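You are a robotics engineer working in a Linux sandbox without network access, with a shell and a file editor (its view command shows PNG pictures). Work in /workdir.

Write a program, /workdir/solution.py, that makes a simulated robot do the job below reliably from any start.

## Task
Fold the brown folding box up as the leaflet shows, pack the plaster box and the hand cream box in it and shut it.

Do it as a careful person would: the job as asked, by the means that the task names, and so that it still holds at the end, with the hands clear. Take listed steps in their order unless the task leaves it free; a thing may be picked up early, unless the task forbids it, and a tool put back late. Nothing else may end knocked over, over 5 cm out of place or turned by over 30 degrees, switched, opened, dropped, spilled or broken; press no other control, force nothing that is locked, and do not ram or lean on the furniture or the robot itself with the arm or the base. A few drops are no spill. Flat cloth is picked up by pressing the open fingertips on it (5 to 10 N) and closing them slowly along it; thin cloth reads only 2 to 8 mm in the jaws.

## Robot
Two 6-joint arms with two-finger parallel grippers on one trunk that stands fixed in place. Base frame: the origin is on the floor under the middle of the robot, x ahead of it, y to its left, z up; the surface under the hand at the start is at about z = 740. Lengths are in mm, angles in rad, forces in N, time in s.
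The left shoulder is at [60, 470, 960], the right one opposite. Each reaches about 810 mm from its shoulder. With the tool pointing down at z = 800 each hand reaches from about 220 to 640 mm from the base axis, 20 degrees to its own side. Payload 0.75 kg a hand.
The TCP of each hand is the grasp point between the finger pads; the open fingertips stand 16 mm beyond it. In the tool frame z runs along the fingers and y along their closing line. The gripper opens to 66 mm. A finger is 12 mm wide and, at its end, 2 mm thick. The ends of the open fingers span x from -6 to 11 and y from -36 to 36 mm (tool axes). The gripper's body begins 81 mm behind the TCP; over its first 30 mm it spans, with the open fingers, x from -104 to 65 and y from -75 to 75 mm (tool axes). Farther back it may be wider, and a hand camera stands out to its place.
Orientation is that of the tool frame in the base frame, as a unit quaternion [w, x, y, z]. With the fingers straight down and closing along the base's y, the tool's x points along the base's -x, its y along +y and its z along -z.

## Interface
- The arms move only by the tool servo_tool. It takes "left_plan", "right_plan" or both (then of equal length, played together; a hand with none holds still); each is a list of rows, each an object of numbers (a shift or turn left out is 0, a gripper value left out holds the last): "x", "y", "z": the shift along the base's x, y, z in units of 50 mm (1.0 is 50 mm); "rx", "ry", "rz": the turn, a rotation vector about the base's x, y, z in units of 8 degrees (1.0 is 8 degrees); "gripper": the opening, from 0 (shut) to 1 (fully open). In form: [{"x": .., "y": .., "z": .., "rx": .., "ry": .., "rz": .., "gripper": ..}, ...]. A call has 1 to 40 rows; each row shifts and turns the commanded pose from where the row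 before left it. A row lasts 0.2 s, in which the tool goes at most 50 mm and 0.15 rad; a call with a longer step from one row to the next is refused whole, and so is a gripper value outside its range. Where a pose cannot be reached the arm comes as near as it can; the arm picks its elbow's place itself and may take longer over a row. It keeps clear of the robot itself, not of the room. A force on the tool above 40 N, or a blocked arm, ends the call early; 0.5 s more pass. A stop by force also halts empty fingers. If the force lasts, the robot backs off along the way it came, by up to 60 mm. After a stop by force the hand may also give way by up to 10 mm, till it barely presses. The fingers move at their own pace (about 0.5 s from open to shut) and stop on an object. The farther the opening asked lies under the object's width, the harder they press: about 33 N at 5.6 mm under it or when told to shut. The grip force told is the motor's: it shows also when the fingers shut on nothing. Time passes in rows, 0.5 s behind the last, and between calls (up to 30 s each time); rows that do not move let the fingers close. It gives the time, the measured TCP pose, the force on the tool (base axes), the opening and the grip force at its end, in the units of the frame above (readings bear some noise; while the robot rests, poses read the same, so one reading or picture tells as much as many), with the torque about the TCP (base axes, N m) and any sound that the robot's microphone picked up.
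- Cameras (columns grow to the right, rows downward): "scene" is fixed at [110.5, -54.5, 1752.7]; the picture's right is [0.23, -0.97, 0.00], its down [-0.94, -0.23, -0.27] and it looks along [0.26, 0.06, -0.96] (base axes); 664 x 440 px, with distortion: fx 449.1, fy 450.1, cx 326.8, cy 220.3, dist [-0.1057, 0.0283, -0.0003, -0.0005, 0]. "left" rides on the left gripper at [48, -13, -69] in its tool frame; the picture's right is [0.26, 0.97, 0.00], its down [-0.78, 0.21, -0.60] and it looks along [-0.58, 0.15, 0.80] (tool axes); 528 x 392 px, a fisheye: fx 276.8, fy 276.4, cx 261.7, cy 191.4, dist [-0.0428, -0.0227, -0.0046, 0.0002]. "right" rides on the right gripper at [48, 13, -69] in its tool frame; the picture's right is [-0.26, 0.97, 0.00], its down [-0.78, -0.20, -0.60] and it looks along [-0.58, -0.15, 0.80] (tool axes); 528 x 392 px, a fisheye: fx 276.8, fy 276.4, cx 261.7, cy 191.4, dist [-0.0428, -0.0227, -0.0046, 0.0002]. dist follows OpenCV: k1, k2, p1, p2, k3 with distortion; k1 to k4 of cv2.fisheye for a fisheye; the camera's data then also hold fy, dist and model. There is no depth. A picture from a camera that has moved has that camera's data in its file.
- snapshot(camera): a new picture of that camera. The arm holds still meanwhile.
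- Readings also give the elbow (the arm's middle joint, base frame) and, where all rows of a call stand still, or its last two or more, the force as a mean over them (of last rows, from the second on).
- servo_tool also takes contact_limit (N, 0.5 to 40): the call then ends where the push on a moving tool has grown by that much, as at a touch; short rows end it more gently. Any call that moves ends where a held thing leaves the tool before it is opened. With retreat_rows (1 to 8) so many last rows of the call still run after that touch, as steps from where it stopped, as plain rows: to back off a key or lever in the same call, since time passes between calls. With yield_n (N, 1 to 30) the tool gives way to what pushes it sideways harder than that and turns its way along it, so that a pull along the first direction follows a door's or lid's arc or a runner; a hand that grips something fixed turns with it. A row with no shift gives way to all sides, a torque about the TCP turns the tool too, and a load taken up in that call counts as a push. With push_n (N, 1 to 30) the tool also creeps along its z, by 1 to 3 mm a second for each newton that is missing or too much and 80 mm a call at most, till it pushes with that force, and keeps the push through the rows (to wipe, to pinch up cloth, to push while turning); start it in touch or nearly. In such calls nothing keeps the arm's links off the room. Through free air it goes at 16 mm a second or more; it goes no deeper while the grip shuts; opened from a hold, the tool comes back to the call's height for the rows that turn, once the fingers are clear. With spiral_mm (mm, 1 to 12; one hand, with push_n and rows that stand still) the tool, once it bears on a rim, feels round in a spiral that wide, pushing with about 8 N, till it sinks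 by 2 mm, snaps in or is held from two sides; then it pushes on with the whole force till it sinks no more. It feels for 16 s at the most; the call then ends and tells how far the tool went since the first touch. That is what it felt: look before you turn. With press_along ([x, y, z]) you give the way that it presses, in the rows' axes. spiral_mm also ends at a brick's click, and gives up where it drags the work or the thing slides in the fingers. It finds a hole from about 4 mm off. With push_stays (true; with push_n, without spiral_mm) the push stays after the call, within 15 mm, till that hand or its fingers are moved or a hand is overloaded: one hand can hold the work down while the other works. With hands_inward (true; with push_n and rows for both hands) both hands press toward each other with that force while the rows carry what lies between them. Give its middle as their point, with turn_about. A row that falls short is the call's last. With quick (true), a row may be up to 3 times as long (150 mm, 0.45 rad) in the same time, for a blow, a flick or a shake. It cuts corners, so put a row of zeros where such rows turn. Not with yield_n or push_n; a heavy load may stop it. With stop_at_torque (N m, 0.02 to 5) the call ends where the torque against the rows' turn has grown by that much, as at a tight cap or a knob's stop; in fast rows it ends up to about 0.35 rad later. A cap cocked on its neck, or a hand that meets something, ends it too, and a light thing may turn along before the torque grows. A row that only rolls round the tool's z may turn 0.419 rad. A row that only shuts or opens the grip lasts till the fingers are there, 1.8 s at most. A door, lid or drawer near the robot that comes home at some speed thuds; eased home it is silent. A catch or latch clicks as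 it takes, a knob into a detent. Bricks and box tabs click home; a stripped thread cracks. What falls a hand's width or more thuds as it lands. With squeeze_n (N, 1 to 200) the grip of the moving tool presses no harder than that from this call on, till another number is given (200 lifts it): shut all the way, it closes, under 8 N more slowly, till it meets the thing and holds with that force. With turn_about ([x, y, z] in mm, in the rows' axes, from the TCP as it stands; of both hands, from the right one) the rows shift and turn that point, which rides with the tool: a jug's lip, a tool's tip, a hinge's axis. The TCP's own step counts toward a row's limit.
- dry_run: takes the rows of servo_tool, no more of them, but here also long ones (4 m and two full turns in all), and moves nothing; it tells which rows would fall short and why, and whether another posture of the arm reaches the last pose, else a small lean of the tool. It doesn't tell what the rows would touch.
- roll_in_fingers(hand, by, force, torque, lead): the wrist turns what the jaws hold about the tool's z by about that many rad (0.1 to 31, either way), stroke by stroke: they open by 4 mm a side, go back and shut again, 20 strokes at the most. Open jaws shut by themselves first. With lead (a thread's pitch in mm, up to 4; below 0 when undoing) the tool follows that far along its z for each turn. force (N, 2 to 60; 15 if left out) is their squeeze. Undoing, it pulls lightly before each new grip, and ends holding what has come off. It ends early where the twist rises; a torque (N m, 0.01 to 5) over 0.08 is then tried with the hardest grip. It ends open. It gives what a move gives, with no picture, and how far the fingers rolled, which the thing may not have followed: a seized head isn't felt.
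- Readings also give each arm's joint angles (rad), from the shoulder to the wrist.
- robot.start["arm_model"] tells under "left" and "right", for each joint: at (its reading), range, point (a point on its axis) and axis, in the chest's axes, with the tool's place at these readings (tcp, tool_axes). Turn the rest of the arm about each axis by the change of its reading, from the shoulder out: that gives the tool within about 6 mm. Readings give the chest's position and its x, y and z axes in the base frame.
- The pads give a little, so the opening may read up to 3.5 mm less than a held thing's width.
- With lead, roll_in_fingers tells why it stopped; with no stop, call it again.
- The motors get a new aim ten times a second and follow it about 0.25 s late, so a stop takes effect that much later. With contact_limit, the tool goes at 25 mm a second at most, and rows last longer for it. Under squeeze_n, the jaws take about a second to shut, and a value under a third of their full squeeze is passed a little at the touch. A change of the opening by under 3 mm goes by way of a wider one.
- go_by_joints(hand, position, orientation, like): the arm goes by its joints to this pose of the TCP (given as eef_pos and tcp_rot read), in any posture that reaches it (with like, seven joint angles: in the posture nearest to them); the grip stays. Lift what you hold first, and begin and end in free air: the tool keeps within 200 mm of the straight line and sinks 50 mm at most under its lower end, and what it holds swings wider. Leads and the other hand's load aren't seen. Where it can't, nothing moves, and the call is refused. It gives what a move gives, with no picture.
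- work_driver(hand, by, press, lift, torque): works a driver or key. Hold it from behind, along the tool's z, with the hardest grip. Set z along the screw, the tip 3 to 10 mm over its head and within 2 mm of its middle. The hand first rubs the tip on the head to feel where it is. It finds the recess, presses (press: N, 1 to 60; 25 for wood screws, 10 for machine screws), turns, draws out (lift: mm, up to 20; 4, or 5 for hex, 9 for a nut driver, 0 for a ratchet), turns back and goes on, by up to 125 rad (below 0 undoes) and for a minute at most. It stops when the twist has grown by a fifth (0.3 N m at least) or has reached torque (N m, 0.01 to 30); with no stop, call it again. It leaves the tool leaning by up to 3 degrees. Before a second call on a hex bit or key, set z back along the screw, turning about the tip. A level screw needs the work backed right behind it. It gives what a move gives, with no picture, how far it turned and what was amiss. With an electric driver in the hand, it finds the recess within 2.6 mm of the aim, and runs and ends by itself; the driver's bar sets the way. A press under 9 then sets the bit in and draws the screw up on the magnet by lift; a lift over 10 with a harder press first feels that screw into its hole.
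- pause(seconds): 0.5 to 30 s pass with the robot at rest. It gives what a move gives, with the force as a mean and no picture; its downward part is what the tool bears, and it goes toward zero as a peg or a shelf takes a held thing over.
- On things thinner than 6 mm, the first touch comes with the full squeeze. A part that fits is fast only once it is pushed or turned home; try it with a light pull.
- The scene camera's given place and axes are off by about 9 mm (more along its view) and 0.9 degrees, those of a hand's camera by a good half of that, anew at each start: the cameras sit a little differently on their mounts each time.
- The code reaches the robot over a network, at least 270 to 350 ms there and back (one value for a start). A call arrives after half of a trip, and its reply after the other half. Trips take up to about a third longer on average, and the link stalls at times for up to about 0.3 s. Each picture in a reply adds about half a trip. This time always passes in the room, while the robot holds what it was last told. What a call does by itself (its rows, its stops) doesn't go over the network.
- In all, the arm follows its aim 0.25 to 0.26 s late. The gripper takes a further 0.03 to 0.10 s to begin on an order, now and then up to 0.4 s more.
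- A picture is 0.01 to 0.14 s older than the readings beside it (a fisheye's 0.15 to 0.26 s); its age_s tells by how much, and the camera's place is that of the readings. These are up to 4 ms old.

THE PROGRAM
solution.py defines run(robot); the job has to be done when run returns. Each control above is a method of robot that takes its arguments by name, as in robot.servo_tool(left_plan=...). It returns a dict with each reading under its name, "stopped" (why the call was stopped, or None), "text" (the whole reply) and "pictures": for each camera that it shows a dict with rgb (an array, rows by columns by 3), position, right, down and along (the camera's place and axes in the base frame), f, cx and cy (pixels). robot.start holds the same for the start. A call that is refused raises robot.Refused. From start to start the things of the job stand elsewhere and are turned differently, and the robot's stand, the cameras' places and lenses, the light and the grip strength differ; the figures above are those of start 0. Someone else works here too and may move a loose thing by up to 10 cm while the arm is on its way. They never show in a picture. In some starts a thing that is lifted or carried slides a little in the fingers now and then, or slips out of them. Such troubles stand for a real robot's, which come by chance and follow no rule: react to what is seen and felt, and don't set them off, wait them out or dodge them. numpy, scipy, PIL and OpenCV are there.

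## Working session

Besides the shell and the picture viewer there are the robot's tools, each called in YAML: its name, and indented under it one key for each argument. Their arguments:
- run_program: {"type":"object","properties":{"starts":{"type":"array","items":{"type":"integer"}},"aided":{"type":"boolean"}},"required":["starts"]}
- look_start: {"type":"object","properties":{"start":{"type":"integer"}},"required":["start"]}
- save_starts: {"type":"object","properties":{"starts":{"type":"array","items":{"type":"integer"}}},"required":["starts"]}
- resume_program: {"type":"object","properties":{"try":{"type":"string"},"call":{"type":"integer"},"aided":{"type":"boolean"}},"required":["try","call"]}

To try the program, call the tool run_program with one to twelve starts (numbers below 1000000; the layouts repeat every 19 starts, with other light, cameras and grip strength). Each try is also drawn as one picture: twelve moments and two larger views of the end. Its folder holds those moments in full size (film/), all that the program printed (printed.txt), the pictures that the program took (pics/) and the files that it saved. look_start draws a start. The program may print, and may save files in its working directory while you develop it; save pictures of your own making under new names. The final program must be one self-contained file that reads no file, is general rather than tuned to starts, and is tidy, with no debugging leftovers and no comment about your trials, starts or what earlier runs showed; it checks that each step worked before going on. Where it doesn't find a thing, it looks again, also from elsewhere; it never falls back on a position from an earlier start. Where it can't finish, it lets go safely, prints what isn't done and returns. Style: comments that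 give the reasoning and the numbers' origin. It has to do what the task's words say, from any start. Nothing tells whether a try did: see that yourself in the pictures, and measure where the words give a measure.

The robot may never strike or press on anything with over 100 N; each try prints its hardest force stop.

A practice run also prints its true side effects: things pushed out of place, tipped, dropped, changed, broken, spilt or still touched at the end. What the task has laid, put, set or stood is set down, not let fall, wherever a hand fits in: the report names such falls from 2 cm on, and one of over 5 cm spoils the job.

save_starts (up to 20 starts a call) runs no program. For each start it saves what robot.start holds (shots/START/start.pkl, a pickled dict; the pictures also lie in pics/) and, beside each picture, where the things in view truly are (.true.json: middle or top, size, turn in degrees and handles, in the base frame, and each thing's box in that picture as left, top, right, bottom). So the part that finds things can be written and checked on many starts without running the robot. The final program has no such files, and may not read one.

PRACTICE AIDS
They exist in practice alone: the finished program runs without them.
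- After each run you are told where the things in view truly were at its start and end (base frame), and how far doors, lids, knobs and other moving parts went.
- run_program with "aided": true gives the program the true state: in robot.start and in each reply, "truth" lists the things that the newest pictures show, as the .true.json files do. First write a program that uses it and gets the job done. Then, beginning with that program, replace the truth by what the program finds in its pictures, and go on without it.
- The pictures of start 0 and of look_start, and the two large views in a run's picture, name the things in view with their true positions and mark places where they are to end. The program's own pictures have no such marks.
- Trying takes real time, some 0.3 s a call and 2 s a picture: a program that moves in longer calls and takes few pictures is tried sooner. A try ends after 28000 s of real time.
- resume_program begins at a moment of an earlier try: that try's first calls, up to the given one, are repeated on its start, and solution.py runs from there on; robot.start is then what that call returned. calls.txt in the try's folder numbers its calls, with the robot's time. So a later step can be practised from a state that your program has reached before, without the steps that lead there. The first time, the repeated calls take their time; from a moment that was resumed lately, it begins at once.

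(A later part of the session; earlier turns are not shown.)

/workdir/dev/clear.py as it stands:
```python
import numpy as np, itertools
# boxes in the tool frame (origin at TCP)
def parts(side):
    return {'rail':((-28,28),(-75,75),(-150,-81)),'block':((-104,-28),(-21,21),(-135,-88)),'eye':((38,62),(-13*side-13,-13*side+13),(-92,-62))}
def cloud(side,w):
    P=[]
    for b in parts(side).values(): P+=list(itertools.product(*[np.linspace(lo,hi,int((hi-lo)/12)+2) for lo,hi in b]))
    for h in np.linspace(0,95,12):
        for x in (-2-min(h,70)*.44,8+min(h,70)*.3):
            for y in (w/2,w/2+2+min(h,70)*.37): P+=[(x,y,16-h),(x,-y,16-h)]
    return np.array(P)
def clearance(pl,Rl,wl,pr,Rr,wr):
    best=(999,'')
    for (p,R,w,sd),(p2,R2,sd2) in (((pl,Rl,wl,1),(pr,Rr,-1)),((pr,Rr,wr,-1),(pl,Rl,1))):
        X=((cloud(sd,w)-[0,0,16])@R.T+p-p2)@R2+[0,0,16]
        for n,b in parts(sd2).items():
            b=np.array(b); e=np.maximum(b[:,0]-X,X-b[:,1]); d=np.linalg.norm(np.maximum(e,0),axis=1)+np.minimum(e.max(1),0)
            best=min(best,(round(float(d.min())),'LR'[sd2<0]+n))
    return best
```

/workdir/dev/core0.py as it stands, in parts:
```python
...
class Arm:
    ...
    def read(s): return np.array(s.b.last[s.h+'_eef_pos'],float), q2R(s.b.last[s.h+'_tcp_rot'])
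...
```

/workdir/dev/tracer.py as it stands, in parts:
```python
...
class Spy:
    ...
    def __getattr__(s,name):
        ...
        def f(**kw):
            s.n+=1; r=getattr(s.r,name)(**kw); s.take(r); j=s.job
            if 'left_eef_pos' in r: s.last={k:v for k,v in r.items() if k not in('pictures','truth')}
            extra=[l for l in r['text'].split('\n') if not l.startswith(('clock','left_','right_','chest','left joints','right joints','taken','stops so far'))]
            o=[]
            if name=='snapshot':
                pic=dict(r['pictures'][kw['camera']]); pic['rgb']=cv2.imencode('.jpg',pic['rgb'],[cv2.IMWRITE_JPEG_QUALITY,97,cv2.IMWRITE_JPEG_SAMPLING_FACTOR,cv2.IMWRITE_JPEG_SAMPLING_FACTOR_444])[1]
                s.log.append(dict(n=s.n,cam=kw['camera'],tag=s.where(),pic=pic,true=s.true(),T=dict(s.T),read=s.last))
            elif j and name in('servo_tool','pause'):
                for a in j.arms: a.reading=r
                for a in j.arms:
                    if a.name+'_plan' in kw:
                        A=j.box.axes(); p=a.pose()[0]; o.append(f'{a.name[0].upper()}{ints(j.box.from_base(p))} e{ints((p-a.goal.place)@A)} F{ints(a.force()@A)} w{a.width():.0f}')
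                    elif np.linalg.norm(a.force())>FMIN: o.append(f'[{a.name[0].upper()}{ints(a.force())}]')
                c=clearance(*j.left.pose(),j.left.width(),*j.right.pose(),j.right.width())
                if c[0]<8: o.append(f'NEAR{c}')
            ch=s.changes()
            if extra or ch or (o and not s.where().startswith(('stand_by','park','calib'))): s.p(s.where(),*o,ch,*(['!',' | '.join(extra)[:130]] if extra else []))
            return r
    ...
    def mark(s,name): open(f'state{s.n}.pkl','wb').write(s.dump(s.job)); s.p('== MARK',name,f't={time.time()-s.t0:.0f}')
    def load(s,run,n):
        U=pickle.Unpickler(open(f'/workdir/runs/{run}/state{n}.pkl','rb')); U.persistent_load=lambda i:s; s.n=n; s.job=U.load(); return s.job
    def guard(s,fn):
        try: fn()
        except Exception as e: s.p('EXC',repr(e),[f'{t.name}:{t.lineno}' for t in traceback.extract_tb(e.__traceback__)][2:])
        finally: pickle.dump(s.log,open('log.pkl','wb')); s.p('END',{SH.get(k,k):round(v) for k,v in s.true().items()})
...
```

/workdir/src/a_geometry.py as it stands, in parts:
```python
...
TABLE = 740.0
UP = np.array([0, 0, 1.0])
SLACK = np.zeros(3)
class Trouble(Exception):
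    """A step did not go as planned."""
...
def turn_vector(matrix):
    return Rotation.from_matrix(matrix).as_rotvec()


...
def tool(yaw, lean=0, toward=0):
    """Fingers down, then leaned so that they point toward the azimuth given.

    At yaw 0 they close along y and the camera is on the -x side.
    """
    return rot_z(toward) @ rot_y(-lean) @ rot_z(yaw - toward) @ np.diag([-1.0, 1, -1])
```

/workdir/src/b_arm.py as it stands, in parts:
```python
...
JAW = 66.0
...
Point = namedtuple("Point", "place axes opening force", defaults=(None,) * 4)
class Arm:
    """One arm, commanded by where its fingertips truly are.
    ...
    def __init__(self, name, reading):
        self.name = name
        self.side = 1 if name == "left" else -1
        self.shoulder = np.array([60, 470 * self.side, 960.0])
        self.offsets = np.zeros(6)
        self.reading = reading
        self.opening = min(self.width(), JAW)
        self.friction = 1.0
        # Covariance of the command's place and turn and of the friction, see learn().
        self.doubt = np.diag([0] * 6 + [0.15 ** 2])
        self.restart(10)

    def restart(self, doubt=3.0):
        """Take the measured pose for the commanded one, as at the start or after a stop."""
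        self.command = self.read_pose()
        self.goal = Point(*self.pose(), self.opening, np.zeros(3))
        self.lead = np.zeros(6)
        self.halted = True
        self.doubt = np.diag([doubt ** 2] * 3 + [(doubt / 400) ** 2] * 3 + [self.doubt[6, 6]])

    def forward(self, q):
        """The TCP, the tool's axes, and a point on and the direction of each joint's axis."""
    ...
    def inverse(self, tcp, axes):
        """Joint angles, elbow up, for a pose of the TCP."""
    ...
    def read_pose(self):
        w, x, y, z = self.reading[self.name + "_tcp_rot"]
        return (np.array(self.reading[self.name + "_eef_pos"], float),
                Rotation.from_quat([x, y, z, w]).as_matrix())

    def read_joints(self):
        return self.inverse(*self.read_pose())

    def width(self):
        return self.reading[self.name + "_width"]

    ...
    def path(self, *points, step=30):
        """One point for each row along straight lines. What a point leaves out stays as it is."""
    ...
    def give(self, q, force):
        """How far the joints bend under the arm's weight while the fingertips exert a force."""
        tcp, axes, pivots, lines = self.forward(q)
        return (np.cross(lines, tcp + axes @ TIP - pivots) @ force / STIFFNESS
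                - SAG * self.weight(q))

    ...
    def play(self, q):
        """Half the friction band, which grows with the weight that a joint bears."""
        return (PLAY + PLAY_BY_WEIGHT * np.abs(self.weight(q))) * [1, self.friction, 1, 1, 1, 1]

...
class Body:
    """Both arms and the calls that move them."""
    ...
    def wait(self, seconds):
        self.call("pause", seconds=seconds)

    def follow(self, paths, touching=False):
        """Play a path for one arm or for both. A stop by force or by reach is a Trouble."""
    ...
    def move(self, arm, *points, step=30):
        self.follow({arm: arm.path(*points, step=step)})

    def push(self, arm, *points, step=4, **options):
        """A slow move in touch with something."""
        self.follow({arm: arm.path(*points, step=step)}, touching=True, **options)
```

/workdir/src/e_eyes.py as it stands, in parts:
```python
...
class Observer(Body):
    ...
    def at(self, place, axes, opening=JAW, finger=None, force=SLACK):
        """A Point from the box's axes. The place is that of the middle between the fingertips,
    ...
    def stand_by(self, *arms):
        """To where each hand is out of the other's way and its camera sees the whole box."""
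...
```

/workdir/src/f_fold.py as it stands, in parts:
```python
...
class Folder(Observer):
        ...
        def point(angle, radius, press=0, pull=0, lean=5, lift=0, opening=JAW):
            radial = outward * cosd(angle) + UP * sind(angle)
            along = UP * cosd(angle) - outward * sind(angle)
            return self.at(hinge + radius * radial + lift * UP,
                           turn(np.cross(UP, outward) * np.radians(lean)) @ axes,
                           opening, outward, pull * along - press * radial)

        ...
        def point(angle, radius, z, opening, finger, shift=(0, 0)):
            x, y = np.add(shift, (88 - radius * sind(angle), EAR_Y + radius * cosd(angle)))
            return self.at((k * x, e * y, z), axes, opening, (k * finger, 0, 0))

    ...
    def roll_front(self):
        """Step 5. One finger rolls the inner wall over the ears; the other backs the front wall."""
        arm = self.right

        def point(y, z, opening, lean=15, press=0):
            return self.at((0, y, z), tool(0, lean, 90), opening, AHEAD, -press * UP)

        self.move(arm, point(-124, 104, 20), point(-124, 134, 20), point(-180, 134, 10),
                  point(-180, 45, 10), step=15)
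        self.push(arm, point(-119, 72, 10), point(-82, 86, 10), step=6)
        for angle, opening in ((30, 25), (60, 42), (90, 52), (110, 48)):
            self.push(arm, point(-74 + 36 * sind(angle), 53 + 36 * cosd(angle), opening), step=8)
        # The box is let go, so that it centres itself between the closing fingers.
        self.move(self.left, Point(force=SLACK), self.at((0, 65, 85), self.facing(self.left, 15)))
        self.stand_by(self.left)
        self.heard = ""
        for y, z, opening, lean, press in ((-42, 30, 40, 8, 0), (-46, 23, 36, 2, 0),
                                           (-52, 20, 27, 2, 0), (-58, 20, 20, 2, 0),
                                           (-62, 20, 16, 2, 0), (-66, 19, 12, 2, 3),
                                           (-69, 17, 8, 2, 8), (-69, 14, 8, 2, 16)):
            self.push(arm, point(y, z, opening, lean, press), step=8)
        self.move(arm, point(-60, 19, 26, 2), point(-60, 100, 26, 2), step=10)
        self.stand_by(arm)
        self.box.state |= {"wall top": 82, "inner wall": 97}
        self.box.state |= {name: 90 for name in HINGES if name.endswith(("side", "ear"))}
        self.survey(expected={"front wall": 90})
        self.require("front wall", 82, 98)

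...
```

```bash
cd /workdir; python3 - <<'E'
import re
p='src/f_fold.py'; s=open(p).read()
old=s[s.index("        for y, z, opening, lean, press in ((-42, 30"):s.index("        self.stand_by(arm)\n        self.box.state |= {\"wall top\": 82")]
new='''        for stage in ((-42, 30, 40, 8), (-46, 21, 36, 2), (-52, 17, 27, 2)):
            self.push(arm, point(*stage), step=8)
        # The tabs scrape over the floor. They jam unless the tray hangs free in the fingers.
        for stage in ((-58, 22, 20, 4), (-62, 27, 15, 6), (-69, 30, 6, 6)):
            self.push(arm, point(*stage), step=8)
        if arm.width() > 14:
            raise Trouble("the inner wall has jammed")
        self.push(arm, point(-69, 17, 8, 2, 8), point(-69, 14, 8, 2, 16))
        self.move(arm, point(-60, 19, 26, 2), point(-60, 100, 26, 2), step=10)
'''
open(p,'w').write(s.replace(old,new))
E
cat > solution.py <<'E'
import sys; sys.path.insert(0,'/workdir/dev')
from tracer import *
def run(robot):
    s=Spy(robot); s.guard(lambda:main(s))
def main(spy):
    s=spy.load('060_start0',204)
    for f,*a in ((s.roll_front,),(s.seat_tabs,),(s.raise_back,),(s.fold_wing,-1),(s.fold_wing,1),(s.fold_flap,),(s.stand_by,s.right),(s.shut,)):
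        f(*a); spy.mark(f.__name__)
E
```

```text
(no output)
```

resume_program:
  try: "060_start0"
  call: 204
  aided: true

```text
start 0: the program ran to its end; ended at 567 s after 17 calls; force stops 0; side effects: order box front is still touched; order box inner is still touched; picture: runs/061_start0/film.png
truly, at the start (base frame, mm): brown folding box middle [420.0, 70.0, 741.0], turned 11.0 degrees; plaster box middle [569.0, -234.0, 751.0], turned 138.0 degrees; brown folding box inside top [420.0, 72.0, 743.0], turned 11.0 degrees; hand cream box middle [347.0, -199.0, 753.0], turned -101.0 degrees; brown folding box left back ear middle [290.0, 149.0, 741.0], turned to 0.0 degrees (shut 90.0, open 0.0); brown folding box left side middle [309.0, 48.0, 741.0], turned to -0.0 degrees (shut 90.0, open 0.0); brown folding box back wall middle [400.0, 172.0, 741.0], turned to -0.0 degrees (shut 90.0, open 0.0); brown folding box left lid wing middle [280.0, 251.0, 741.0], turned to 0.0 degrees (shut 90.0, open 0.0); brown folding box lid middle [381.0, 268.0, 741.0], turned to 0.0 degrees (shut 90.0, open 0.0); brown folding box left front ear middle [329.0, -52.0, 741.0], turned to -0.0 degrees (shut 90.0, open 0.0); brown folding box inner wall middle [452.0, -89.0, 741.0], turned to -0.0 degrees (shut 90.0, open 0.0); brown folding box front wall middle [440.0, -31.0, 741.0], turned to -0.0 degrees (shut 90.0, open 0.0); brown folding box right back ear middle [511.0, 193.0, 741.0], turned to 0.0 degrees (shut 90.0, open 0.0); brown folding box wall top middle [446.0, -60.0, 741.0], turned to -0.0 degrees (shut 90.0, open 0.0); brown folding box right side middle [531.0, 92.0, 741.0], turned to -0.0 degrees (shut 90.0, open 0.0);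 yellow-taped parcel middle [338.0, -435.0, 761.0], turned -93.0 degrees
truly, at the end (base frame, mm): brown folding box middle [396.0, 70.0, 749.0], turned 3.0 degrees; plaster box middle [569.0, -234.0, 751.0], turned 138.0 degrees; brown folding box inside top [396.0, 72.0, 750.0], turned 3.0 degrees; hand cream box middle [347.0, -199.0, 753.0], turned -101.0 degrees; brown folding box wall top middle [399.0, -1.0, 807.0], turned to 81.6 degrees (shut 90.0, open 0.0); brown folding box front wall middle [399.0, -5.0, 780.0], turned to 88.8 degrees (shut 90.0, open 0.0); brown folding box inner wall middle [399.0, 7.0, 781.0], turned to 85.2 degrees (shut 90.0, open 0.0); brown folding box right front ear middle [456.0, 1.0, 779.0], turned to 89.6 degrees (shut 90.0, open 0.0); brown folding box left front ear middle [342.0, -5.0, 779.0], turned to 89.6 degrees (shut 90.0, open 0.0); brown folding box right side middle [482.0, 76.0, 775.0], turned to 90.3 degrees (shut 90.0, open 0.0); brown folding box left side middle [309.0, 67.0, 775.0], turned to 90.4 degrees (shut 90.0, open 0.0); brown folding box left back ear middle [335.0, 142.0, 771.0], turned to 88.3 degrees (shut 90.0, open 0.0); brown folding box right back ear middle [449.0, 149.0, 771.0], turned to 87.2 degrees (shut 90.0, open 0.0); brown folding box back wall middle [391.0, 173.0, 744.0], turned to 1.9 degrees (shut 90.0, open 0.0); brown folding box lid middle [386.0, 271.0, 742.0], turned to 0.9 degrees (shut 90.0, open 0.0); brown folding box left lid wing middle [283.0, 269.0, 742.0], turned to 0.0 degrees (shut 90.0, open 0.0)
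truly, parts that move: brown folding box left back ear turns from 90 (shut) to 0 (open) degrees: 0 at the start, -38.2 to 149.8 on the way, 88.3 at the end; brown folding box left side turns from 90 (shut) to 0 (open) degrees: -0 at the start, -0 to 94.4 on the way, 90.4 at the end; brown folding box back wall turns from 90 (shut) to 0 (open) degrees: -0 at the start, -1.4 to 1.9 on the way, 1.9 at the end; brown folding box left lid wing turns from 90 (shut) to 0 (open) degrees: 0 at the start, 0 to 0.1 on the way, 0 at the end; brown folding box lid turns from 90 (shut) to 0 (open) degrees: 0 at the start, -0.3 to 0.9 on the way, 0.9 at the end; brown folding box left front ear turns from 90 (shut) to 0 (open) degrees: -0 at the start, -42.6 to 150.8 on the way, 89.6 at the end; brown folding box inner wall turns from 90 (shut) to 0 (open) degrees: -0 at the start, -0.7 to 85.2 on the way, 85.2 at the end; brown folding box front wall turns from 90 (shut) to 0 (open) degrees: -0 at the start, -0 to 90.5 on the way, 88.8 at the end
```

```bash
cd /workdir; A=211 dev/lg 061
```

```text
## /workdir/runs/061_start0
211 roll_front:191 L(0,67,86) e(0,0,2) F(2,-2,-2) 
213 roll_front:195 R(5,-58,35) e(2,3,7) F(-3,-5,6) w41 inner=21
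214 roll_front:195 R(5,-59,26) e(2,5,6) F(3,3,5) w36 inner=38 box(397,71,3,0) ! stopped in row 1 (right hand): the held thing left the tool; the commanded pose is now the measured one
215 roll_front:195 L(3,115,133) e(3,-3,5) F(-2,0,1) R(4,-60,26) e(1,4,6) F(-2,-2,0) w36 
216 roll_front:195 R(4,-62,23) e(1,3,7) F(-2,-3,1) w27 inner=52 ! stopped in row 1 (right hand): the held thing left the tool; the commanded pose is now the measured one
217 roll_front:195 L(0,117,131) e(0,0,3) F(1,-2,1) R(5,-61,28) e(2,5,11) F(-3,-4,0) w28 box(397,73,3,1)
218 roll_front:198 R(7,-63,32) e(4,5,11) F(-4,-6,1) w23 inner=57 ! stopped in row 1 (right hand): the held thing left the tool; the commanded pose is now the measured one
219 roll_front:198 L(1,116,131) e(1,-2,3) F(1,-1,1) R(4,-64,25) e(1,3,4) F(5,6,0) w20 inner=62
220 roll_front:198 R(4,-65,33) e(1,4,7) F(5,4,-2) w19 inner=64
221 roll_front:198 R(4,-67,37) e(1,5,8) F(3,5,-2) w15 top=82 inner=85 back=2 box(396,71,3,3)
221 EXC Trouble('the inner wall has jammed') ['main:8', 'roll_front:200']
221 END {'front': 89, 'top': 82, 'inner': 85, 'back': 2, 'lid': 1, 'NS': 90, 'NFE': 90, 'NBE': 88, 'NW': 0, 'FS': 90, 'FFE': 90, 'FBE': 87, 'FW': 0, 'x': 396, 'y': 71, 'yaw': 3}
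```

```bash
cd /workdir; python3 - <<'E'
p='src/b_arm.py'; s=open(p).read()
s=s.replace('''        """Take the measured pose for the commanded one, as at the start or after a stop."""
        self.command = self.read_pose()
''','''        """After a stop the command is where the arm was, before it sank as far as friction lets it."""
        q = self.read_joints()
        sag = self.give(q, SLACK)
        self.command = self.forward(q + sag - np.clip(sag, -self.play(q), self.play(q)))[:2]
''')
open(p,'w').write(s)
p='src/f_fold.py'; s=open(p).read()
s=s.replace("((-58, 22, 20, 4), (-62, 27, 15, 6), (-69, 30, 6, 6))","((-58, 20, 20, 4), (-62, 24, 15, 7), (-69, 27, 6, 8))")
open(p,'w').write(s)
E
```

```text
(no output)
```

resume_program:
  try: "060_start0"
  call: 204
  aided: true

```text
start 0: the program ran to its end; ended at 568 s after 17 calls; force stops 0; side effects: order box front is still touched; order box inner is still touched; picture: runs/062_start0/film.png
truly, at the start (base frame, mm): brown folding box middle [420.0, 70.0, 741.0], turned 11.0 degrees; plaster box middle [569.0, -234.0, 751.0], turned 138.0 degrees; brown folding box inside top [420.0, 72.0, 743.0], turned 11.0 degrees; hand cream box middle [347.0, -199.0, 753.0], turned -101.0 degrees; brown folding box left back ear middle [290.0, 149.0, 741.0], turned to 0.0 degrees (shut 90.0, open 0.0); brown folding box left side middle [309.0, 48.0, 741.0], turned to -0.0 degrees (shut 90.0, open 0.0); brown folding box back wall middle [400.0, 172.0, 741.0], turned to -0.0 degrees (shut 90.0, open 0.0); brown folding box left lid wing middle [280.0, 251.0, 741.0], turned to 0.0 degrees (shut 90.0, open 0.0); brown folding box lid middle [381.0, 268.0, 741.0], turned to 0.0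 degrees (shut 90.0, open 0.0); brown folding box left front ear middle [329.0, -52.0, 741.0], turned to -0.0 degrees (shut 90.0, open 0.0); brown folding box inner wall middle [452.0, -89.0, 741.0], turned to -0.0 degrees (shut 90.0, open 0.0); brown folding box front wall middle [440.0, -31.0, 741.0], turned to -0.0 degrees (shut 90.0, open 0.0); brown folding box right back ear middle [511.0, 193.0, 741.0], turned to 0.0 degrees (shut 90.0, open 0.0); brown folding box wall top middle [446.0, -60.0, 741.0], turned to -0.0 degrees (shut 90.0, open 0.0); brown folding box right side middle [531.0, 92.0, 741.0], turned to -0.0 degrees (shut 90.0, open 0.0); yellow-taped parcel middle [338.0, -435.0, 761.0], turned -93.0 degrees
truly, at the end (base frame, mm): brown folding box middle [399.0, 71.0, 744.0], turned 3.0 degrees; plaster box middle [569.0, -234.0, 751.0], turned 138.0 degrees; brown folding box inside top [399.0, 73.0, 745.0], turned 3.0 degrees; hand cream box middle [347.0, -199.0, 753.0], turned -101.0 degrees; brown folding box wall top middle [403.0, -3.0, 796.0], turned to 96.2 degrees (shut 90.0, open 0.0); brown folding box front wall middle [403.0, -6.0, 770.0], turned to 88.9 degrees (shut 90.0, open 0.0); brown folding box inner wall middle [402.0, 10.0, 772.0], turned to 63.9 degrees (shut 90.0, open 0.0); brown folding box right front ear middle [460.0, 1.0, 770.0], turned to 89.6 degrees (shut 90.0, open 0.0); brown folding box left front ear middle [346.0, -6.0, 770.0], turned to 89.6 degrees (shut 90.0, open 0.0); brown folding box right side middle [485.0, 76.0, 770.0], turned to 90.3 degrees (shut 90.0, open 0.0); brown folding box left side middle [312.0, 66.0, 770.0], turned to 90.3 degrees (shut 90.0, open 0.0); brown folding box left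 back ear middle [338.0, 142.0, 770.0], turned to 88.0 degrees (shut 90.0, open 0.0); brown folding box right back ear middle [452.0, 149.0, 770.0], turned to 86.9 degrees (shut 90.0, open 0.0); brown folding box back wall middle [393.0, 174.0, 744.0], turned to -0.7 degrees (shut 90.0, open 0.0); brown folding box lid middle [388.0, 272.0, 743.0], turned to 0.0 degrees (shut 90.0, open 0.0); brown folding box left lid wing middle [285.0, 270.0, 743.0], turned to 0.0 degrees (shut 90.0, open 0.0)
truly, parts that move: brown folding box left back ear turns from 90 (shut) to 0 (open) degrees: 0 at the start, 0 to 89 on the way, 88 at the end; brown folding box left side turns from 90 (shut) to 0 (open) degrees: -0 at the start, -0 to 90.3 on the way, 90.3 at the end; brown folding box back wall turns from 90 (shut) to 0 (open) degrees: -0 at the start, -0.7 to 0.4 on the way, -0.7 at the end; brown folding box left lid wing turns from 90 (shut) to 0 (open) degrees: 0 at the start, 0 to 0 on the way, 0 at the end; brown folding box lid turns from 90 (shut) to 0 (open) degrees: 0 at the start, -0.1 to 0.2 on the way, 0 at the end; brown folding box left front ear turns from 90 (shut) to 0 (open) degrees: -0 at the start, -0 to 90.2 on the way, 89.6 at the end; brown folding box inner wall turns from 90 (shut) to 0 (open) degrees: -0 at the start, -0 to 65.1 on the way, 63.9 at the end; brown folding box front wall turns from 90 (shut) to 0 (open) degrees: -0 at the start, -0 to 90.5 on the way, 88.9 at the end
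```

```bash
cd /workdir; A=211 dev/lg 062
```

```text
## /workdir/runs/062_start0
211 roll_front:191 L(-1,67,86) e(-1,-1,1) F(2,-3,-1) 
213 roll_front:195 R(5,-59,34) e(2,3,7) F(-3,-5,6) w40 inner=22
214 roll_front:195 R(4,-60,25) e(1,4,5) F(-3,-5,5) w34 inner=41
215 roll_front:195 R(3,-62,20) e(0,3,3) F(-3,-3,-1) w25 inner=59 box(395,73,3,0) ! stopped in row 1 (right hand): the held thing left the tool; the commanded pose is now the measured one
216 roll_front:195 L(1,116,131) e(1,-1,3) F(-1,2,1) R(4,-63,21) e(1,3,4) F(3,2,-2) w27 inner=55
217 roll_front:198 R(7,-63,33) e(4,5,14) F(2,4,-2) w20 front=89 inner=65 box(398,74,3,2)
218 roll_front:198 R(7,-63,39) e(4,6,15) F(1,1,0) w18 top=93 inner=58 box(398,76,3,0) ! stopped in row 1 (right hand): the held thing left the tool; the commanded pose is now the measured on
219 roll_front:198 L(2,116,131) e(2,-1,3) F(1,-1,0) R(7,-64,36) e(4,6,13) F(-1,-1,1) w15 top=97 inner=62 ! stopped in row 1 (right hand): the held thing left the tool; the commanded pose is 
220 roll_front:198 L(1,117,130) e(1,0,2) F(2,0,0) R(6,-65,36) e(3,5,13) F(4,3,7) w15 
221 roll_front:198 R(7,-68,37) e(4,4,11) F(4,5,-2) w14 inner=64 box(398,73,3,0)
221 EXC Trouble('the inner wall has jammed') ['main:8', 'roll_front:200']
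221 END {'front': 89, 'top': 96, 'inner': 64, 'back': -1, 'lid': 0, 'NS': 90, 'NFE': 90, 'NBE': 88, 'NW': 0, 'FS': 90, 'FFE': 90, 'FBE': 87, 'x': 398, 'y': 73, 'yaw': 3}
```

```bash
cd /workdir; cp solution.py tmp/sol_roll.py; cat > solution.py <<'E'
import sys; sys.path.insert(0,'/workdir/dev')
from tracer import *
def run(robot):
    r=robot.start; print(r['text'][:200])
    arms=[Arm(n,r) for n in('left','right')]
    def show(tag,r,cum):
        o=[]
        for a in arms:
            a.reading=r; q=a.read_joints(); qc=a.inverse(a.p0[0]+[0,0,cum],a.p0[1])
            o+=[a.read_pose()[0]-a.p0[0]-[0,0,cum],'dq',np.degrees(q-qc)[1:3].round(2).tolist(),'sag',np.degrees(a.give(q,SLACK))[1:3].round(2).tolist(),'play',np.degrees(a.play(q))[1:3].round(2).tolist()]
        print(tag,cum,*o)
    for rep in range(2):
        for a in arms: a.reading=r; a.p0=a.read_pose()
        cum=0
        for d in ((0,120,-50,50,-50) if rep==0 else (0,50,-50,50)):
            rows=[dict(z=d/50/8,gripper=0.8)]*8; r=robot.servo_tool(left_plan=rows,right_plan=rows); cum+=d; show(rep,r,cum)
        rows=[dict(x=0.2)]*8; r=robot.servo_tool(right_plan=rows,contact_limit=0.5); print(r['stopped'],r['text'][:200])
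E
```

```text
(no output)
```

resume_program:
  try: "062_start0"
  call: 215
  aided: true

```text
start 0: the program ran to its end; ended at 584 s after 11 calls; force stops 0; side effects: none; picture: runs/063_start0/film.png
truly, at the start (base frame, mm): brown folding box middle [420.0, 70.0, 741.0], turned 11.0 degrees; plaster box middle [569.0, -234.0, 751.0], turned 138.0 degrees; brown folding box inside top [420.0, 72.0, 743.0], turned 11.0 degrees; hand cream box middle [347.0, -199.0, 753.0], turned -101.0 degrees; brown folding box left back ear middle [290.0, 149.0, 741.0], turned to 0.0 degrees (shut 90.0, open 0.0); brown folding box left side middle [309.0, 48.0, 741.0], turned to -0.0 degrees (shut 90.0, open 0.0); brown folding box back wall middle [400.0, 172.0, 741.0], turned to -0.0 degrees (shut 90.0, open 0.0); brown folding box left lid wing middle [280.0, 251.0, 741.0], turned to 0.0 degrees (shut 90.0, open 0.0); brown folding box lid middle [381.0, 268.0, 741.0], turned to 0.0 degrees (shut 90.0, open 0.0); brown folding box left front ear middle [329.0, -52.0, 741.0], turned to -0.0 degrees (shut 90.0, open 0.0); brown folding box inner wall middle [452.0, -89.0, 741.0], turned to -0.0 degrees (shut 90.0, open 0.0); brown folding box front wall middle [440.0, -31.0, 741.0], turned to -0.0 degrees (shut 90.0, open 0.0); brown folding box right back ear middle [511.0, 193.0, 741.0], turned to 0.0 degrees (shut 90.0, open 0.0); brown folding box wall top middle [446.0, -60.0, 741.0], turned to -0.0 degrees (shut 90.0, open 0.0); brown folding box right side middle [531.0, 92.0, 741.0], turned to -0.0 degrees (shut 90.0, open 0.0); yellow-taped parcel middle [338.0, -435.0, 761.0], turned -93.0 degrees
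truly, at the end (base frame, mm): brown folding box middle [395.0, 68.0, 741.0], turned 3.0 degrees; plaster box middle [569.0, -234.0, 751.0], turned 138.0 degrees; brown folding box inside top [395.0, 70.0, 743.0], turned 3.0 degrees; hand cream box middle [347.0, -199.0, 753.0], turned -101.0 degrees; brown folding box inner wall middle [399.0, -23.0, 807.0], turned to 26.9 degrees (shut 90.0, open 0.0); brown folding box wall top middle [400.0, -42.0, 785.0], turned to 57.0 degrees (shut 90.0, open 0.0); brown folding box front wall middle [399.0, -26.0, 762.0], turned to 49.8 degrees (shut 90.0, open 0.0); brown folding box right front ear middle [455.0, -3.0, 768.0], turned to 88.9 degrees (shut 90.0, open 0.0); brown folding box left front ear middle [341.0, -8.0, 768.0], turned to 88.4 degrees (shut 90.0, open 0.0); brown folding box right side middle [481.0, 72.0, 768.0], turned to 90.2 degrees (shut 90.0, open 0.0); brown folding box left side middle [309.0, 64.0, 768.0], turned to 90.2 degrees (shut 90.0, open 0.0); brown folding box right back ear middle [449.0, 145.0, 768.0], turned to 87.3 degrees (shut 90.0, open 0.0); brown folding box left back ear middle [335.0, 139.0, 768.0], turned to 88.4 degrees (shut 90.0, open 0.0); brown folding box back wall middle [390.0, 171.0, 742.0], turned to 0.1 degrees (shut 90.0, open 0.0); brown folding box lid middle [386.0, 269.0, 742.0], turned to -0.1 degrees (shut 90.0, open 0.0); brown folding box left lid wing middle [284.0, 268.0, 742.0], turned to 0.0 degrees (shut 90.0, open 0.0)
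truly, parts that move: brown folding box left back ear turns from 90 (shut) to 0 (open) degrees: 0 at the start, 0 to 89 on the way, 88.4 at the end; brown folding box left side turns from 90 (shut) to 0 (open) degrees: -0 at the start, -0 to 90.2 on the way, 90.2 at the end; brown folding box back wall turns from 90 (shut) to 0 (open) degrees: -0 at the start, -0 to 0.4 on the way, 0.1 at the end; brown folding box left lid wing turns from 90 (shut) to 0 (open) degrees: 0 at the start, 0 to 0 on the way, 0 at the end; brown folding box lid turns from 90 (shut) to 0 (open) degrees: 0 at the start, -0.1 to 0 on the way, -0.1 at the end; brown folding box left front ear turns from 90 (shut) to 0 (open) degrees: -0 at the start, -0 to 90.2 on the way, 88.4 at the end; brown folding box inner wall turns from 90 (shut) to 0 (open) degrees: -0 at the start, -0 to 58.7 on the way, 26.9 at the end; brown folding box front wall turns from 90 (shut) to 0 (open) degrees: -0 at the start, -0 to 90.5 on the way, 49.8 at the end
clock: 559.2
left_eef_pos: [384.3, 196.6, 877.1]
left_tcp_rot: [0.254, 0.688, -0.624, 0.271]
left_contact_force: [-0.5, 0.1, -1.1]
left_ft_torque: [0.0, -0.03, 0.08]
left_width: 66.1
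left_gripper_forc
0 0 [ 0.2 -0.8  0.9] dq [-0.04, 0.08] sag [-1.02, -0.32] play [1.0, 0.45] [0.  1.2 2.1] dq [-0.06, -0.3] sag [-1.73, -0.4] play [1.34, 0.5]
0 120 [  1.2  -0.4 -11.4] dq [1.51, 0.31] sag [-0.94, -0.41] play [0.96, 0.51] [ 2.   2.7 -8.6] dq [3.52, -5.18] sag [-1.74, -0.41] play [1.34, 0.51]
0 70 [ 2.6 -1.9  7.3] dq [-0.44, -0.68] sag [-0.96, -0.39] play [0.97, 0.49] [ -0.4   0.6 -10.7] dq [2.38, -2.6] sag [-1.73, -0.41] play [1.34, 0.51]
0 120 [  1.4  -0.8 -11.3] dq [1.54, 0.26] sag [-0.94, -0.41] play [0.96, 0.51] [ 1.6  2.5 -8.6] dq [3.14, -4.44] sag [-1.74, -0.41] play [1.34, 0.51]
0 70 [ 2.1 -1.5  7.3] dq [-0.56, -0.54] sag [-0.96, -0.39] play [0.96, 0.49] [ 0.4  1.6 -6.5] dq [2.14, -2.92] sag [-1.73, -0.41] play [1.34, 0.51]
stopped in row 1 (right hand): the force on the tool changed by as much as was asked; the commanded pose now lies on the row's line, as far along as the tool got clock: 572.9
left_eef_pos: [386.2, 194.9, 954.4]
left_tcp_rot: [0.255, 0.684, -0.624, 0.279]
left_contact_force: [-0.2, -1.3, -0.1]
left_ft_torque: [0.05, -0.07, 0.08]
left_width: 52.8
left_gripper_fo
1 0 [0.  0.1 0. ] dq [-0.01, 0.01] sag [-0.96, -0.39] play [0.96, 0.49] [-0.2 -0.4 -1. ] dq [0.09, 0.02] sag [-1.73, -0.41] play [1.34, 0.51]
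1 50 [ -0.3   0.9 -12.6] dq [1.26, 0.67] sag [-0.94, -0.41] play [0.96, 0.51] [ 0.4  0.2 -0.7] dq [0.02, 0.11] sag [-1.73, -0.41] play [1.34, 0.51]
1 0 [ 0.9 -0.1  5.6] dq [-0.64, -0.21] sag [-0.95, -0.39] play [0.96, 0.5] [-1.2 -0.8 -2.7] dq [-0.02, 0.57] sag [-1.73, -0.41] play [1.34, 0.51]
1 50 [  0.3   0.6 -12. ] dq [1.27, 0.51] sag [-0.94, -0.41] play [0.96, 0.51] [ 0.   0.5 -0.4] dq [0.03, 0.01] sag [-1.73, -0.41] play [1.34, 0.51]
stopped in row 1 (right hand): the force on the tool changed by as much as was asked; the commanded pose now lies on the row's line, as far along as the tool got clock: 583.9
left_eef_pos: [386.6, 195.2, 993.4]
left_tcp_rot: [0.258, 0.688, -0.623, 0.27]
left_contact_force: [0.7, 0.0, -1.2]
left_ft_torque: [0.05, -0.07, 0.0]
left_width: 52.8
left_gripper_force:
```

```bash
cd /workdir; cat runs/063*/printed.txt
```

```text
clock: 559.2
left_eef_pos: [384.3, 196.6, 877.1]
left_tcp_rot: [0.254, 0.688, -0.624, 0.271]
left_contact_force: [-0.5, 0.1, -1.1]
left_ft_torque: [0.0, -0.03, 0.08]
left_width: 66.1
left_gripper_forc
0 0 [ 0.2 -0.8  0.9] dq [-0.04, 0.08] sag [-1.02, -0.32] play [1.0, 0.45] [0.  1.2 2.1] dq [-0.06, -0.3] sag [-1.73, -0.4] play [1.34, 0.5]
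0 120 [  1.2  -0.4 -11.4] dq [1.51, 0.31] sag [-0.94, -0.41] play [0.96, 0.51] [ 2.   2.7 -8.6] dq [3.52, -5.18] sag [-1.74, -0.41] play [1.34, 0.51]
0 70 [ 2.6 -1.9  7.3] dq [-0.44, -0.68] sag [-0.96, -0.39] play [0.97, 0.49] [ -0.4   0.6 -10.7] dq [2.38, -2.6] sag [-1.73, -0.41] play [1.34, 0.51]
0 120 [  1.4  -0.8 -11.3] dq [1.54, 0.26] sag [-0.94, -0.41] play [0.96, 0.51] [ 1.6  2.5 -8.6] dq [3.14, -4.44] sag [-1.74, -0.41] play [1.34, 0.51]
0 70 [ 2.1 -1.5  7.3] dq [-0.56, -0.54] sag [-0.96, -0.39] play [0.96, 0.49] [ 0.4  1.6 -6.5] dq [2.14, -2.92] sag [-1.73, -0.41] play [1.34, 0.51]
stopped in row 1 (right hand): the force on the tool changed by as much as was asked; the commanded pose now lies on the row's line, as far along as the tool got clock: 572.9
left_eef_pos: [386.2, 194.9, 954.4]
left_tcp_rot: [0.255, 0.684, -0.624, 0.279]
left_contact_force: [-0.2, -1.3, -0.1]
left_ft_torque: [0.05, -0.07, 0.08]
left_width: 52.8
left_gripper_fo
1 0 [0.  0.1 0. ] dq [-0.01, 0.01] sag [-0.96, -0.39] play [0.96, 0.49] [-0.2 -0.4 -1. ] dq [0.09, 0.02] sag [-1.73, -0.41] play [1.34, 0.51]
1 50 [ -0.3   0.9 -12.6] dq [1.26, 0.67] sag [-0.94, -0.41] play [0.96, 0.51] [ 0.4  0.2 -0.7] dq [0.02, 0.11] sag [-1.73, -0.41] play [1.34, 0.51]
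1 0 [ 0.9 -0.1  5.6] dq [-0.64, -0.21] sag [-0.95, -0.39] play [0.96, 0.5] [-1.2 -0.8 -2.7] dq [-0.02, 0.57] sag [-1.73, -0.41] play [1.34, 0.51]
1 50 [  0.3   0.6 -12. ] dq [1.27, 0.51] sag [-0.94, -0.41] play [0.96, 0.51] [ 0.   0.5 -0.4] dq [0.03, 0.01] sag [-1.73, -0.41] play [1.34, 0.51]
stopped in row 1 (right hand): the force on the tool changed by as much as was asked; the commanded pose now lies on the row's line, as far along as the tool got clock: 583.9
left_eef_pos: [386.6, 195.2, 993.4]
left_tcp_rot: [0.258, 0.688, -0.623, 0.27]
left_contact_force: [0.7, 0.0, -1.2]
left_ft_torque: [0.05, -0.07, 0.0]
left_width: 52.8
left_gripper_force:
```

```bash
cd /workdir; python3 - <<'E'
p='src/b_arm.py'; s=open(p).read()
s=s.replace('''        """After a stop the command is where the arm was, before it sank as far as friction lets it."""
        q = self.read_joints()
        sag = self.give(q, SLACK)
        self.command = self.forward(q + sag - np.clip(sag, -self.play(q), self.play(q)))[:2]
''','''        """Take the measured pose for the commanded one, as at the start or after a stop."""
        self.command = self.read_pose()
''')
open(p,'w').write(s)
E
cat > solution.py <<'E'
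import sys; sys.path.insert(0,'/workdir/dev')
from tracer import *
L=Arm.learn
def learn(a):
    c=a.command; L(a); a.sum=a.sum+np.r_[a.command[0]-c[0],np.degrees(turn_vector(a.command[1]@c[1].T))]
Arm.learn=learn; Arm.sum=np.zeros(6)
def run(robot):
    s=Body(robot); f=open('log.txt','w')
    def wiggle(tag,x,y,z):
        for d in ((0,0,40),(0,0,0),(20,0,40),(0,20,0),(0,0,40),(0,0,0)):
            s.follow({a:a.path(Point(np.array([x,y*a.side,z+TABLE])+np.multiply(d,(1,a.side,1)),tool(0),JAW,SLACK)) for a in s.arms})
        for a in s.arms:
            q=a.read_joints(); print(0,tag,a.name,a.sum,round(a.friction,2),'sag',a.forward(q+a.give(q,SLACK))[0]-a.forward(q)[0],file=f,flush=True); a.sum=np.zeros(6)
    wiggle('start',350,200,200)
    for x,y in ((330,350),(330,120),(520,300)):
        wiggle('moved',x,y,60)
        try: s.push(s.left,Point(np.array([x,y,TABLE+3.]),force=-60*UP))
        except Trouble as e: print(0,e,file=f)
        wiggle('stop',x,y,60)
E
```

```text
(no output)
```

run_program:
  starts: [0]
  aided: true

```text
start 0: the program ran to its end; ended at 70 s after 46 calls; force stops 3, the hardest at 54 N; side effects: none; picture: runs/064_start0/film.png
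truly, at the start (base frame, mm): brown folding box middle [420.0, 70.0, 741.0], turned 11.0 degrees; plaster box middle [569.0, -234.0, 751.0], turned 138.0 degrees; brown folding box inside top [420.0, 72.0, 743.0], turned 11.0 degrees; hand cream box middle [347.0, -199.0, 753.0], turned -101.0 degrees; brown folding box left back ear middle [290.0, 149.0, 741.0], turned to 0.0 degrees (shut 90.0, open 0.0); brown folding box left side middle [309.0, 48.0, 741.0], turned to -0.0 degrees (shut 90.0, open 0.0); brown folding box back wall middle [400.0, 172.0, 741.0], turned to -0.0 degrees (shut 90.0, open 0.0); brown folding box left lid wing middle [280.0, 251.0, 741.0], turned to 0.0 degrees (shut 90.0, open 0.0); brown folding box lid middle [381.0, 268.0, 741.0], turned to 0.0 degrees (shut 90.0, open 0.0); brown folding box left front ear middle [329.0, -52.0, 741.0], turned to -0.0 degrees (shut 90.0, open 0.0); brown folding box inner wall middle [452.0, -89.0, 741.0], turned to -0.0 degrees (shut 90.0, open 0.0); brown folding box front wall middle [440.0, -31.0, 741.0], turned to -0.0 degrees (shut 90.0, open 0.0); brown folding box right back ear middle [511.0, 193.0, 741.0], turned to 0.0 degrees (shut 90.0, open 0.0); brown folding box wall top middle [446.0, -60.0, 741.0], turned to -0.0 degrees (shut 90.0, open 0.0); brown folding box right side middle [531.0, 92.0, 741.0], turned to -0.0 degrees (shut 90.0, open 0.0); yellow-taped parcel middle [338.0, -435.0, 761.0], turned -93.0 degrees
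truly, at the end (base frame, mm): brown folding box middle [420.0, 70.0, 742.0], turned 11.0 degrees; plaster box middle [569.0, -234.0, 751.0], turned 138.0 degrees; brown folding box inside top [420.0, 72.0, 743.0], turned 11.0 degrees; hand cream box middle [347.0, -199.0, 753.0], turned -101.0 degrees; brown folding box right lid wing middle [480.0, 291.0, 742.0], turned to -0.1 degrees (shut 90.0, open 0.0); brown folding box right back ear middle [511.0, 193.0, 742.0], turned to 0.1 degrees (shut 90.0, open 0.0); brown folding box lid middle [381.0, 268.0, 742.0], turned to 0.0 degrees (shut 90.0, open 0.0); brown folding box lid flap middle [362.0, 359.0, 742.0], turned to 0.1 degrees (shut 90.0, open 0.0); brown folding box back wall middle [400.0, 172.0, 742.0], turned to -0.0 degrees (shut 90.0, open 0.0); brown folding box right side middle [531.0, 93.0, 742.0], turned to 0.0 degrees (shut 90.0, open 0.0); brown folding box inner wall middle [452.0, -89.0, 742.0], turned to -0.0 degrees (shut 90.0, open 0.0); yellow-taped parcel middle [338.0, -435.0, 761.0], turned -93.0 degrees; green face cloth middle [458.0, 533.0, 758.0], its own corners [[379.0, 535.0, 745.0], [461.0, 465.0, 743.0], [606.0, 580.0, 743.0], [356.0, 582.0, 743.0]], 39% lying open; brown folding box left lid wing middle [280.0, 251.0, 742.0], turned to 0.3 degrees (shut 90.0, open 0.0); brown folding box wall top middle [446.0, -60.0, 742.0], turned to -0.0 degrees (shut 90.0, open 0.0); brown folding box left back ear middle [289.0, 149.0, 742.0], turned to 1.2 degrees (shut 90.0, open 0.0)
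truly, parts that move: brown folding box left back ear turns from 90 (shut) to 0 (open) degrees: 0 at the start, 0 to 1.2 on the way, 1.2 at the end; brown folding box left side turns from 90 (shut) to 0 (open) degrees: -0 at the start, -0 to -0 on the way, 0 at the end; brown folding box back wall turns from 90 (shut) to 0 (open) degrees: -0 at the start, -0 to 0.2 on the way, -0 at the end; brown folding box left lid wing turns from 90 (shut) to 0 (open) degrees: 0 at the start, 0 to 0.4 on the way, 0.3 at the end; brown folding box lid turns from 90 (shut) to 0 (open) degrees: 0 at the start, -0.2 to 0 on the way, 0 at the end; brown folding box left front ear turns from 90 (shut) to 0 (open) degrees: -0 at the start, -0 to -0 on the way, 0 at the end; brown folding box inner wall turns from 90 (shut) to 0 (open) degrees: -0 at the start, -0 to -0 on the way, -0 at the end; brown folding box front wall turns from 90 (shut) to 0 (open) degrees: -0 at the start, -0 to 0.1 on the way, 0.1 at the end
```

```bash
cd /workdir; dev/lg 064
```

```text
## /workdir/runs/064_start0
0 start left [ 1.1 -0.2  8.7 -0.9 -0.8 -0.1] 1.03 sag [ 1.4 -1.3  9.3]
0 start right [-0.  -0.1  7.   0.5 -0.9 -0.2] 1.12 sag [1.4 1.3 9.3]
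0 moved left [-0.7  0.2  0.9 -0.1 -0.   0. ] 1.04 sag [ 3.6 -1.6  5.1]
0 moved right [-0.3  1.2  0.3  0.2  0.1  0.1] 1.1 sag [3.6 1.6 5.1]
0 stopped in row 15 (left hand): the force on the tool passed its limit at 54 N (the readings are from after the stop); the commanded pose is now the measured one
0 stop left [ 2.8 -1.6  6.4 -0.3 -0.7  0.3] 1.06 sag [ 3.6 -1.6  5.1]
0 stop right [ 2.   1.6  3.8  0.5 -0.6  0. ] 1.07 sag [3.6 1.6 5.1]
0 moved left [-0.2  0.4  0.2  0.1 -0.1 -0.1] 1.04 sag [ 3.2 -4.2 11.4]
0 moved right [ 0.7 -1.  -0.  -0.  -0.   0.1] 1.03 sag [ 3.2  4.2 11.4]
0 stopped in row 12 (left hand): the force on the tool passed its limit at 47 N (the readings are from after the stop); the commanded pose is now the measured one
0 stop left [ 2.6 -2.3 10.5 -0.9 -0.7  0. ] 1.01 sag [ 3.2 -4.2 11.5]
0 stop right [ 2.4  3.4  9.4  0.9 -0.8 -0.1] 1.02 sag [ 3.2  4.2 11.4]
0 moved left [-1.  -0.   0.2 -0.   0.  -0. ] 1.02 sag [ 5.2 -1.9 14. ]
0 moved right [ 0.9 -1.  -0.2 -0.1 -0.1  0.2] 1.0 sag [ 5.3  2.  14.1]
0 stopped in row 12 (left hand): the force on the tool passed its limit at 45 N (the readings are from after the stop); the commanded pose is now the measured one
0 stop left [ 4.  -1.2  8.8 -0.1 -1.5  0. ] 1.01 sag [ 5.2 -1.9 14.1]
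0 stop right [ 3.6  0.4 10.5  0.5 -1.4  0.1] 1.02 sag [ 5.2  1.9 14. ]
```

```bash
cd /workdir; python3 - <<'E'
p='src/b_arm.py'; s=open(p).read()
s=s.replace('''        """Take the measured pose for the commanded one, as at the start or after a stop."""
        self.command = self.read_pose()
''','''        """At the start and after a stop, the command is the one that holds the arm where it is."""
        q = self.read_joints()
        self.command = self.forward(q + 0.85 * self.give(q, SLACK))[:2]
''').replace("self.restart(10)","self.restart()").replace("def restart(self, doubt=3.0):","def restart(self):").replace("[doubt ** 2] * 3 + [(doubt / 400) ** 2] * 3","[2.5 ** 2] * 3 + [0.006 ** 2] * 3")
open(p,'w').write(s)
E
cp tmp/sol_roll.py solution.py
```

```text
(no output)
```

resume_program:
  try: "060_start0"
  call: 204
  aided: true

```text
start 0: the program ran to its end; ended at 565 s after 15 calls; force stops 0; side effects: order box front is still touched; order box inner is still touched; picture: runs/065_start0/film.png
truly, at the start (base frame, mm): brown folding box middle [420.0, 70.0, 741.0], turned 11.0 degrees; plaster box middle [569.0, -234.0, 751.0], turned 138.0 degrees; brown folding box inside top [420.0, 72.0, 743.0], turned 11.0 degrees; hand cream box middle [347.0, -199.0, 753.0], turned -101.0 degrees; brown folding box left back ear middle [290.0, 149.0, 741.0], turned to 0.0 degrees (shut 90.0, open 0.0); brown folding box left side middle [309.0, 48.0, 741.0], turned to -0.0 degrees (shut 90.0, open 0.0); brown folding box back wall middle [400.0, 172.0, 741.0], turned to -0.0 degrees (shut 90.0, open 0.0); brown folding box left lid wing middle [280.0, 251.0, 741.0], turned to 0.0 degrees (shut 90.0, open 0.0); brown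 folding box lid middle [381.0, 268.0, 741.0], turned to 0.0 degrees (shut 90.0, open 0.0); brown folding box left front ear middle [329.0, -52.0, 741.0], turned to -0.0 degrees (shut 90.0, open 0.0); brown folding box inner wall middle [452.0, -89.0, 741.0], turned to -0.0 degrees (shut 90.0, open 0.0); brown folding box front wall middle [440.0, -31.0, 741.0], turned to -0.0 degrees (shut 90.0, open 0.0); brown folding box right back ear middle [511.0, 193.0, 741.0], turned to 0.0 degrees (shut 90.0, open 0.0); brown folding box wall top middle [446.0, -60.0, 741.0], turned to -0.0 degrees (shut 90.0, open 0.0); brown folding box right side middle [531.0, 92.0, 741.0], turned to -0.0 degrees (shut 90.0, open 0.0); yellow-taped parcel middle [338.0, -435.0, 761.0], turned -93.0 degrees
truly, at the end (base frame, mm): brown folding box middle [394.0, 66.0, 747.0], turned 3.0 degrees; plaster box middle [569.0, -234.0, 751.0], turned 138.0 degrees; brown folding box inside top [394.0, 68.0, 749.0], turned 3.0 degrees; hand cream box middle [347.0, -199.0, 753.0], turned -101.0 degrees; brown folding box inner wall middle [398.0, 0.0, 778.0], turned to 94.9 degrees (shut 90.0, open 0.0); brown folding box front wall middle [398.0, -10.0, 776.0], turned to 89.0 degrees (shut 90.0, open 0.0); brown folding box wall top middle [398.0, -7.0, 803.0], turned to 75.5 degrees (shut 90.0, open 0.0); brown folding box right front ear middle [455.0, -4.0, 775.0], turned to 89.6 degrees (shut 90.0, open 0.0); brown folding box left front ear middle [341.0, -10.0, 776.0], turned to 89.6 degrees (shut 90.0, open 0.0); brown folding box right side middle [481.0, 71.0, 774.0], turned to 90.2 degrees (shut 90.0, open 0.0); brown folding box left side middle [308.0, 62.0, 774.0], turned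 to 90.2 degrees (shut 90.0, open 0.0); brown folding box right back ear middle [448.0, 144.0, 772.0], turned to 87.2 degrees (shut 90.0, open 0.0); brown folding box left back ear middle [334.0, 138.0, 772.0], turned to 88.3 degrees (shut 90.0, open 0.0); brown folding box back wall middle [390.0, 169.0, 745.0], turned to 0.3 degrees (shut 90.0, open 0.0); brown folding box lid middle [385.0, 267.0, 744.0], turned to 0.1 degrees (shut 90.0, open 0.0); brown folding box right lid wing middle [487.0, 275.0, 743.0], turned to 0.1 degrees (shut 90.0, open 0.0)
truly, parts that move: brown folding box left back ear turns from 90 (shut) to 0 (open) degrees: 0 at the start, 0 to 89 on the way, 88.3 at the end; brown folding box left side turns from 90 (shut) to 0 (open) degrees: -0 at the start, -0 to 90.3 on the way, 90.2 at the end; brown folding box back wall turns from 90 (shut) to 0 (open) degrees: -0 at the start, -0.6 to 0.3 on the way, 0.3 at the end; brown folding box left lid wing turns from 90 (shut) to 0 (open) degrees: 0 at the start, 0 to 0.1 on the way, 0.1 at the end; brown folding box lid turns from 90 (shut) to 0 (open) degrees: 0 at the start, -0.1 to 0.2 on the way, 0.1 at the end; brown folding box left front ear turns from 90 (shut) to 0 (open) degrees: -0 at the start, -0 to 90.2 on the way, 89.6 at the end; brown folding box inner wall turns from 90 (shut) to 0 (open) degrees: -0 at the start, -0 to 94.9 on the way, 94.9 at the end; brown folding box front wall turns from 90 (shut) to 0 (open) degrees: -0 at the start, -0 to 90.5 on the way, 89 at the end
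```

```bash
cd /workdir; A=213 W=150 dev/lg 065
```

```text
## /workdir/runs/065_start0
213 roll_front:195 R(5,-59,34) e(2,3,7) F(-3,-5,6) w41 inner=22
214 roll_front:195 R(5,-59,25) e(2,5,5) F(3,3,5) w36 inner=38 ! stopped in row 1 (right hand): the held thing left the tool; the commanded pose is now
215 roll_front:195 L(0,116,127) e(0,-1,0) F(-3,1,1) R(4,-61,26) e(1,3,6) F(-3,-3,2) w36 
216 roll_front:195 R(4,-64,20) e(1,2,4) F(2,3,6) w27 inner=55
217 roll_front:198 R(3,-69,21) e(0,-1,2) F(5,6,-2) w21 inner=64
218 roll_front:198 R(3,-70,24) e(0,-1,1) F(4,6,-1) w16 top=81 inner=86
219 roll_front:198 R(3,-72,29) e(0,0,2) F(4,4,-1) w14 top=76 inner=95
219 EXC Trouble('the inner wall has jammed') ['main:8', 'roll_front:200']
219 END {'front': 89, 'top': 76, 'inner': 95, 'back': 0, 'lid': 0, 'NS': 90, 'NFE': 90, 'NBE': 88, 'NW': 0, 'FS': 90, 'FFE': 90, 'FBE': 87, 'FW': 0, '
```

```bash
cd /workdir; sed -i "s/ w{a.width():.0f}')/ w{a.width():.0f}'+(f' g{r[a.name+\"_gripper_force\"]:.0f}' if r[a.name+'_gripper_force']>2 else ''))/" dev/tracer.py; cat > solution.py <<'E'
import sys; sys.path.insert(0,'/workdir/dev')
from tracer import *
def run(robot):
    s=Spy(robot); s.guard(lambda:main(s))
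def main(spy):
    s=spy.load('060_start0',204); spy.n=219; s.wait(1); arm=s.right
    for a in s.arms: a.restart()
    arm.goal=arm.goal._replace(opening=6)
    def point(y, z, opening, lean=15, press=0): return s.at((0, y, z), tool(0, lean, 90), opening, AHEAD, -press * UP)
    for st in ((-69,27,6,8),(-69,27,0,8),(-69,27,0,2),(-62,27,20,2),(-62,12,20,2),(-69,16,4,2),(-69,16,4,2),(-62,12,18,2),(-69,16,4,2),(-69,16,4,2)):
        s.push(arm,point(*st),step=8)
E
```

```text
(no output)
```

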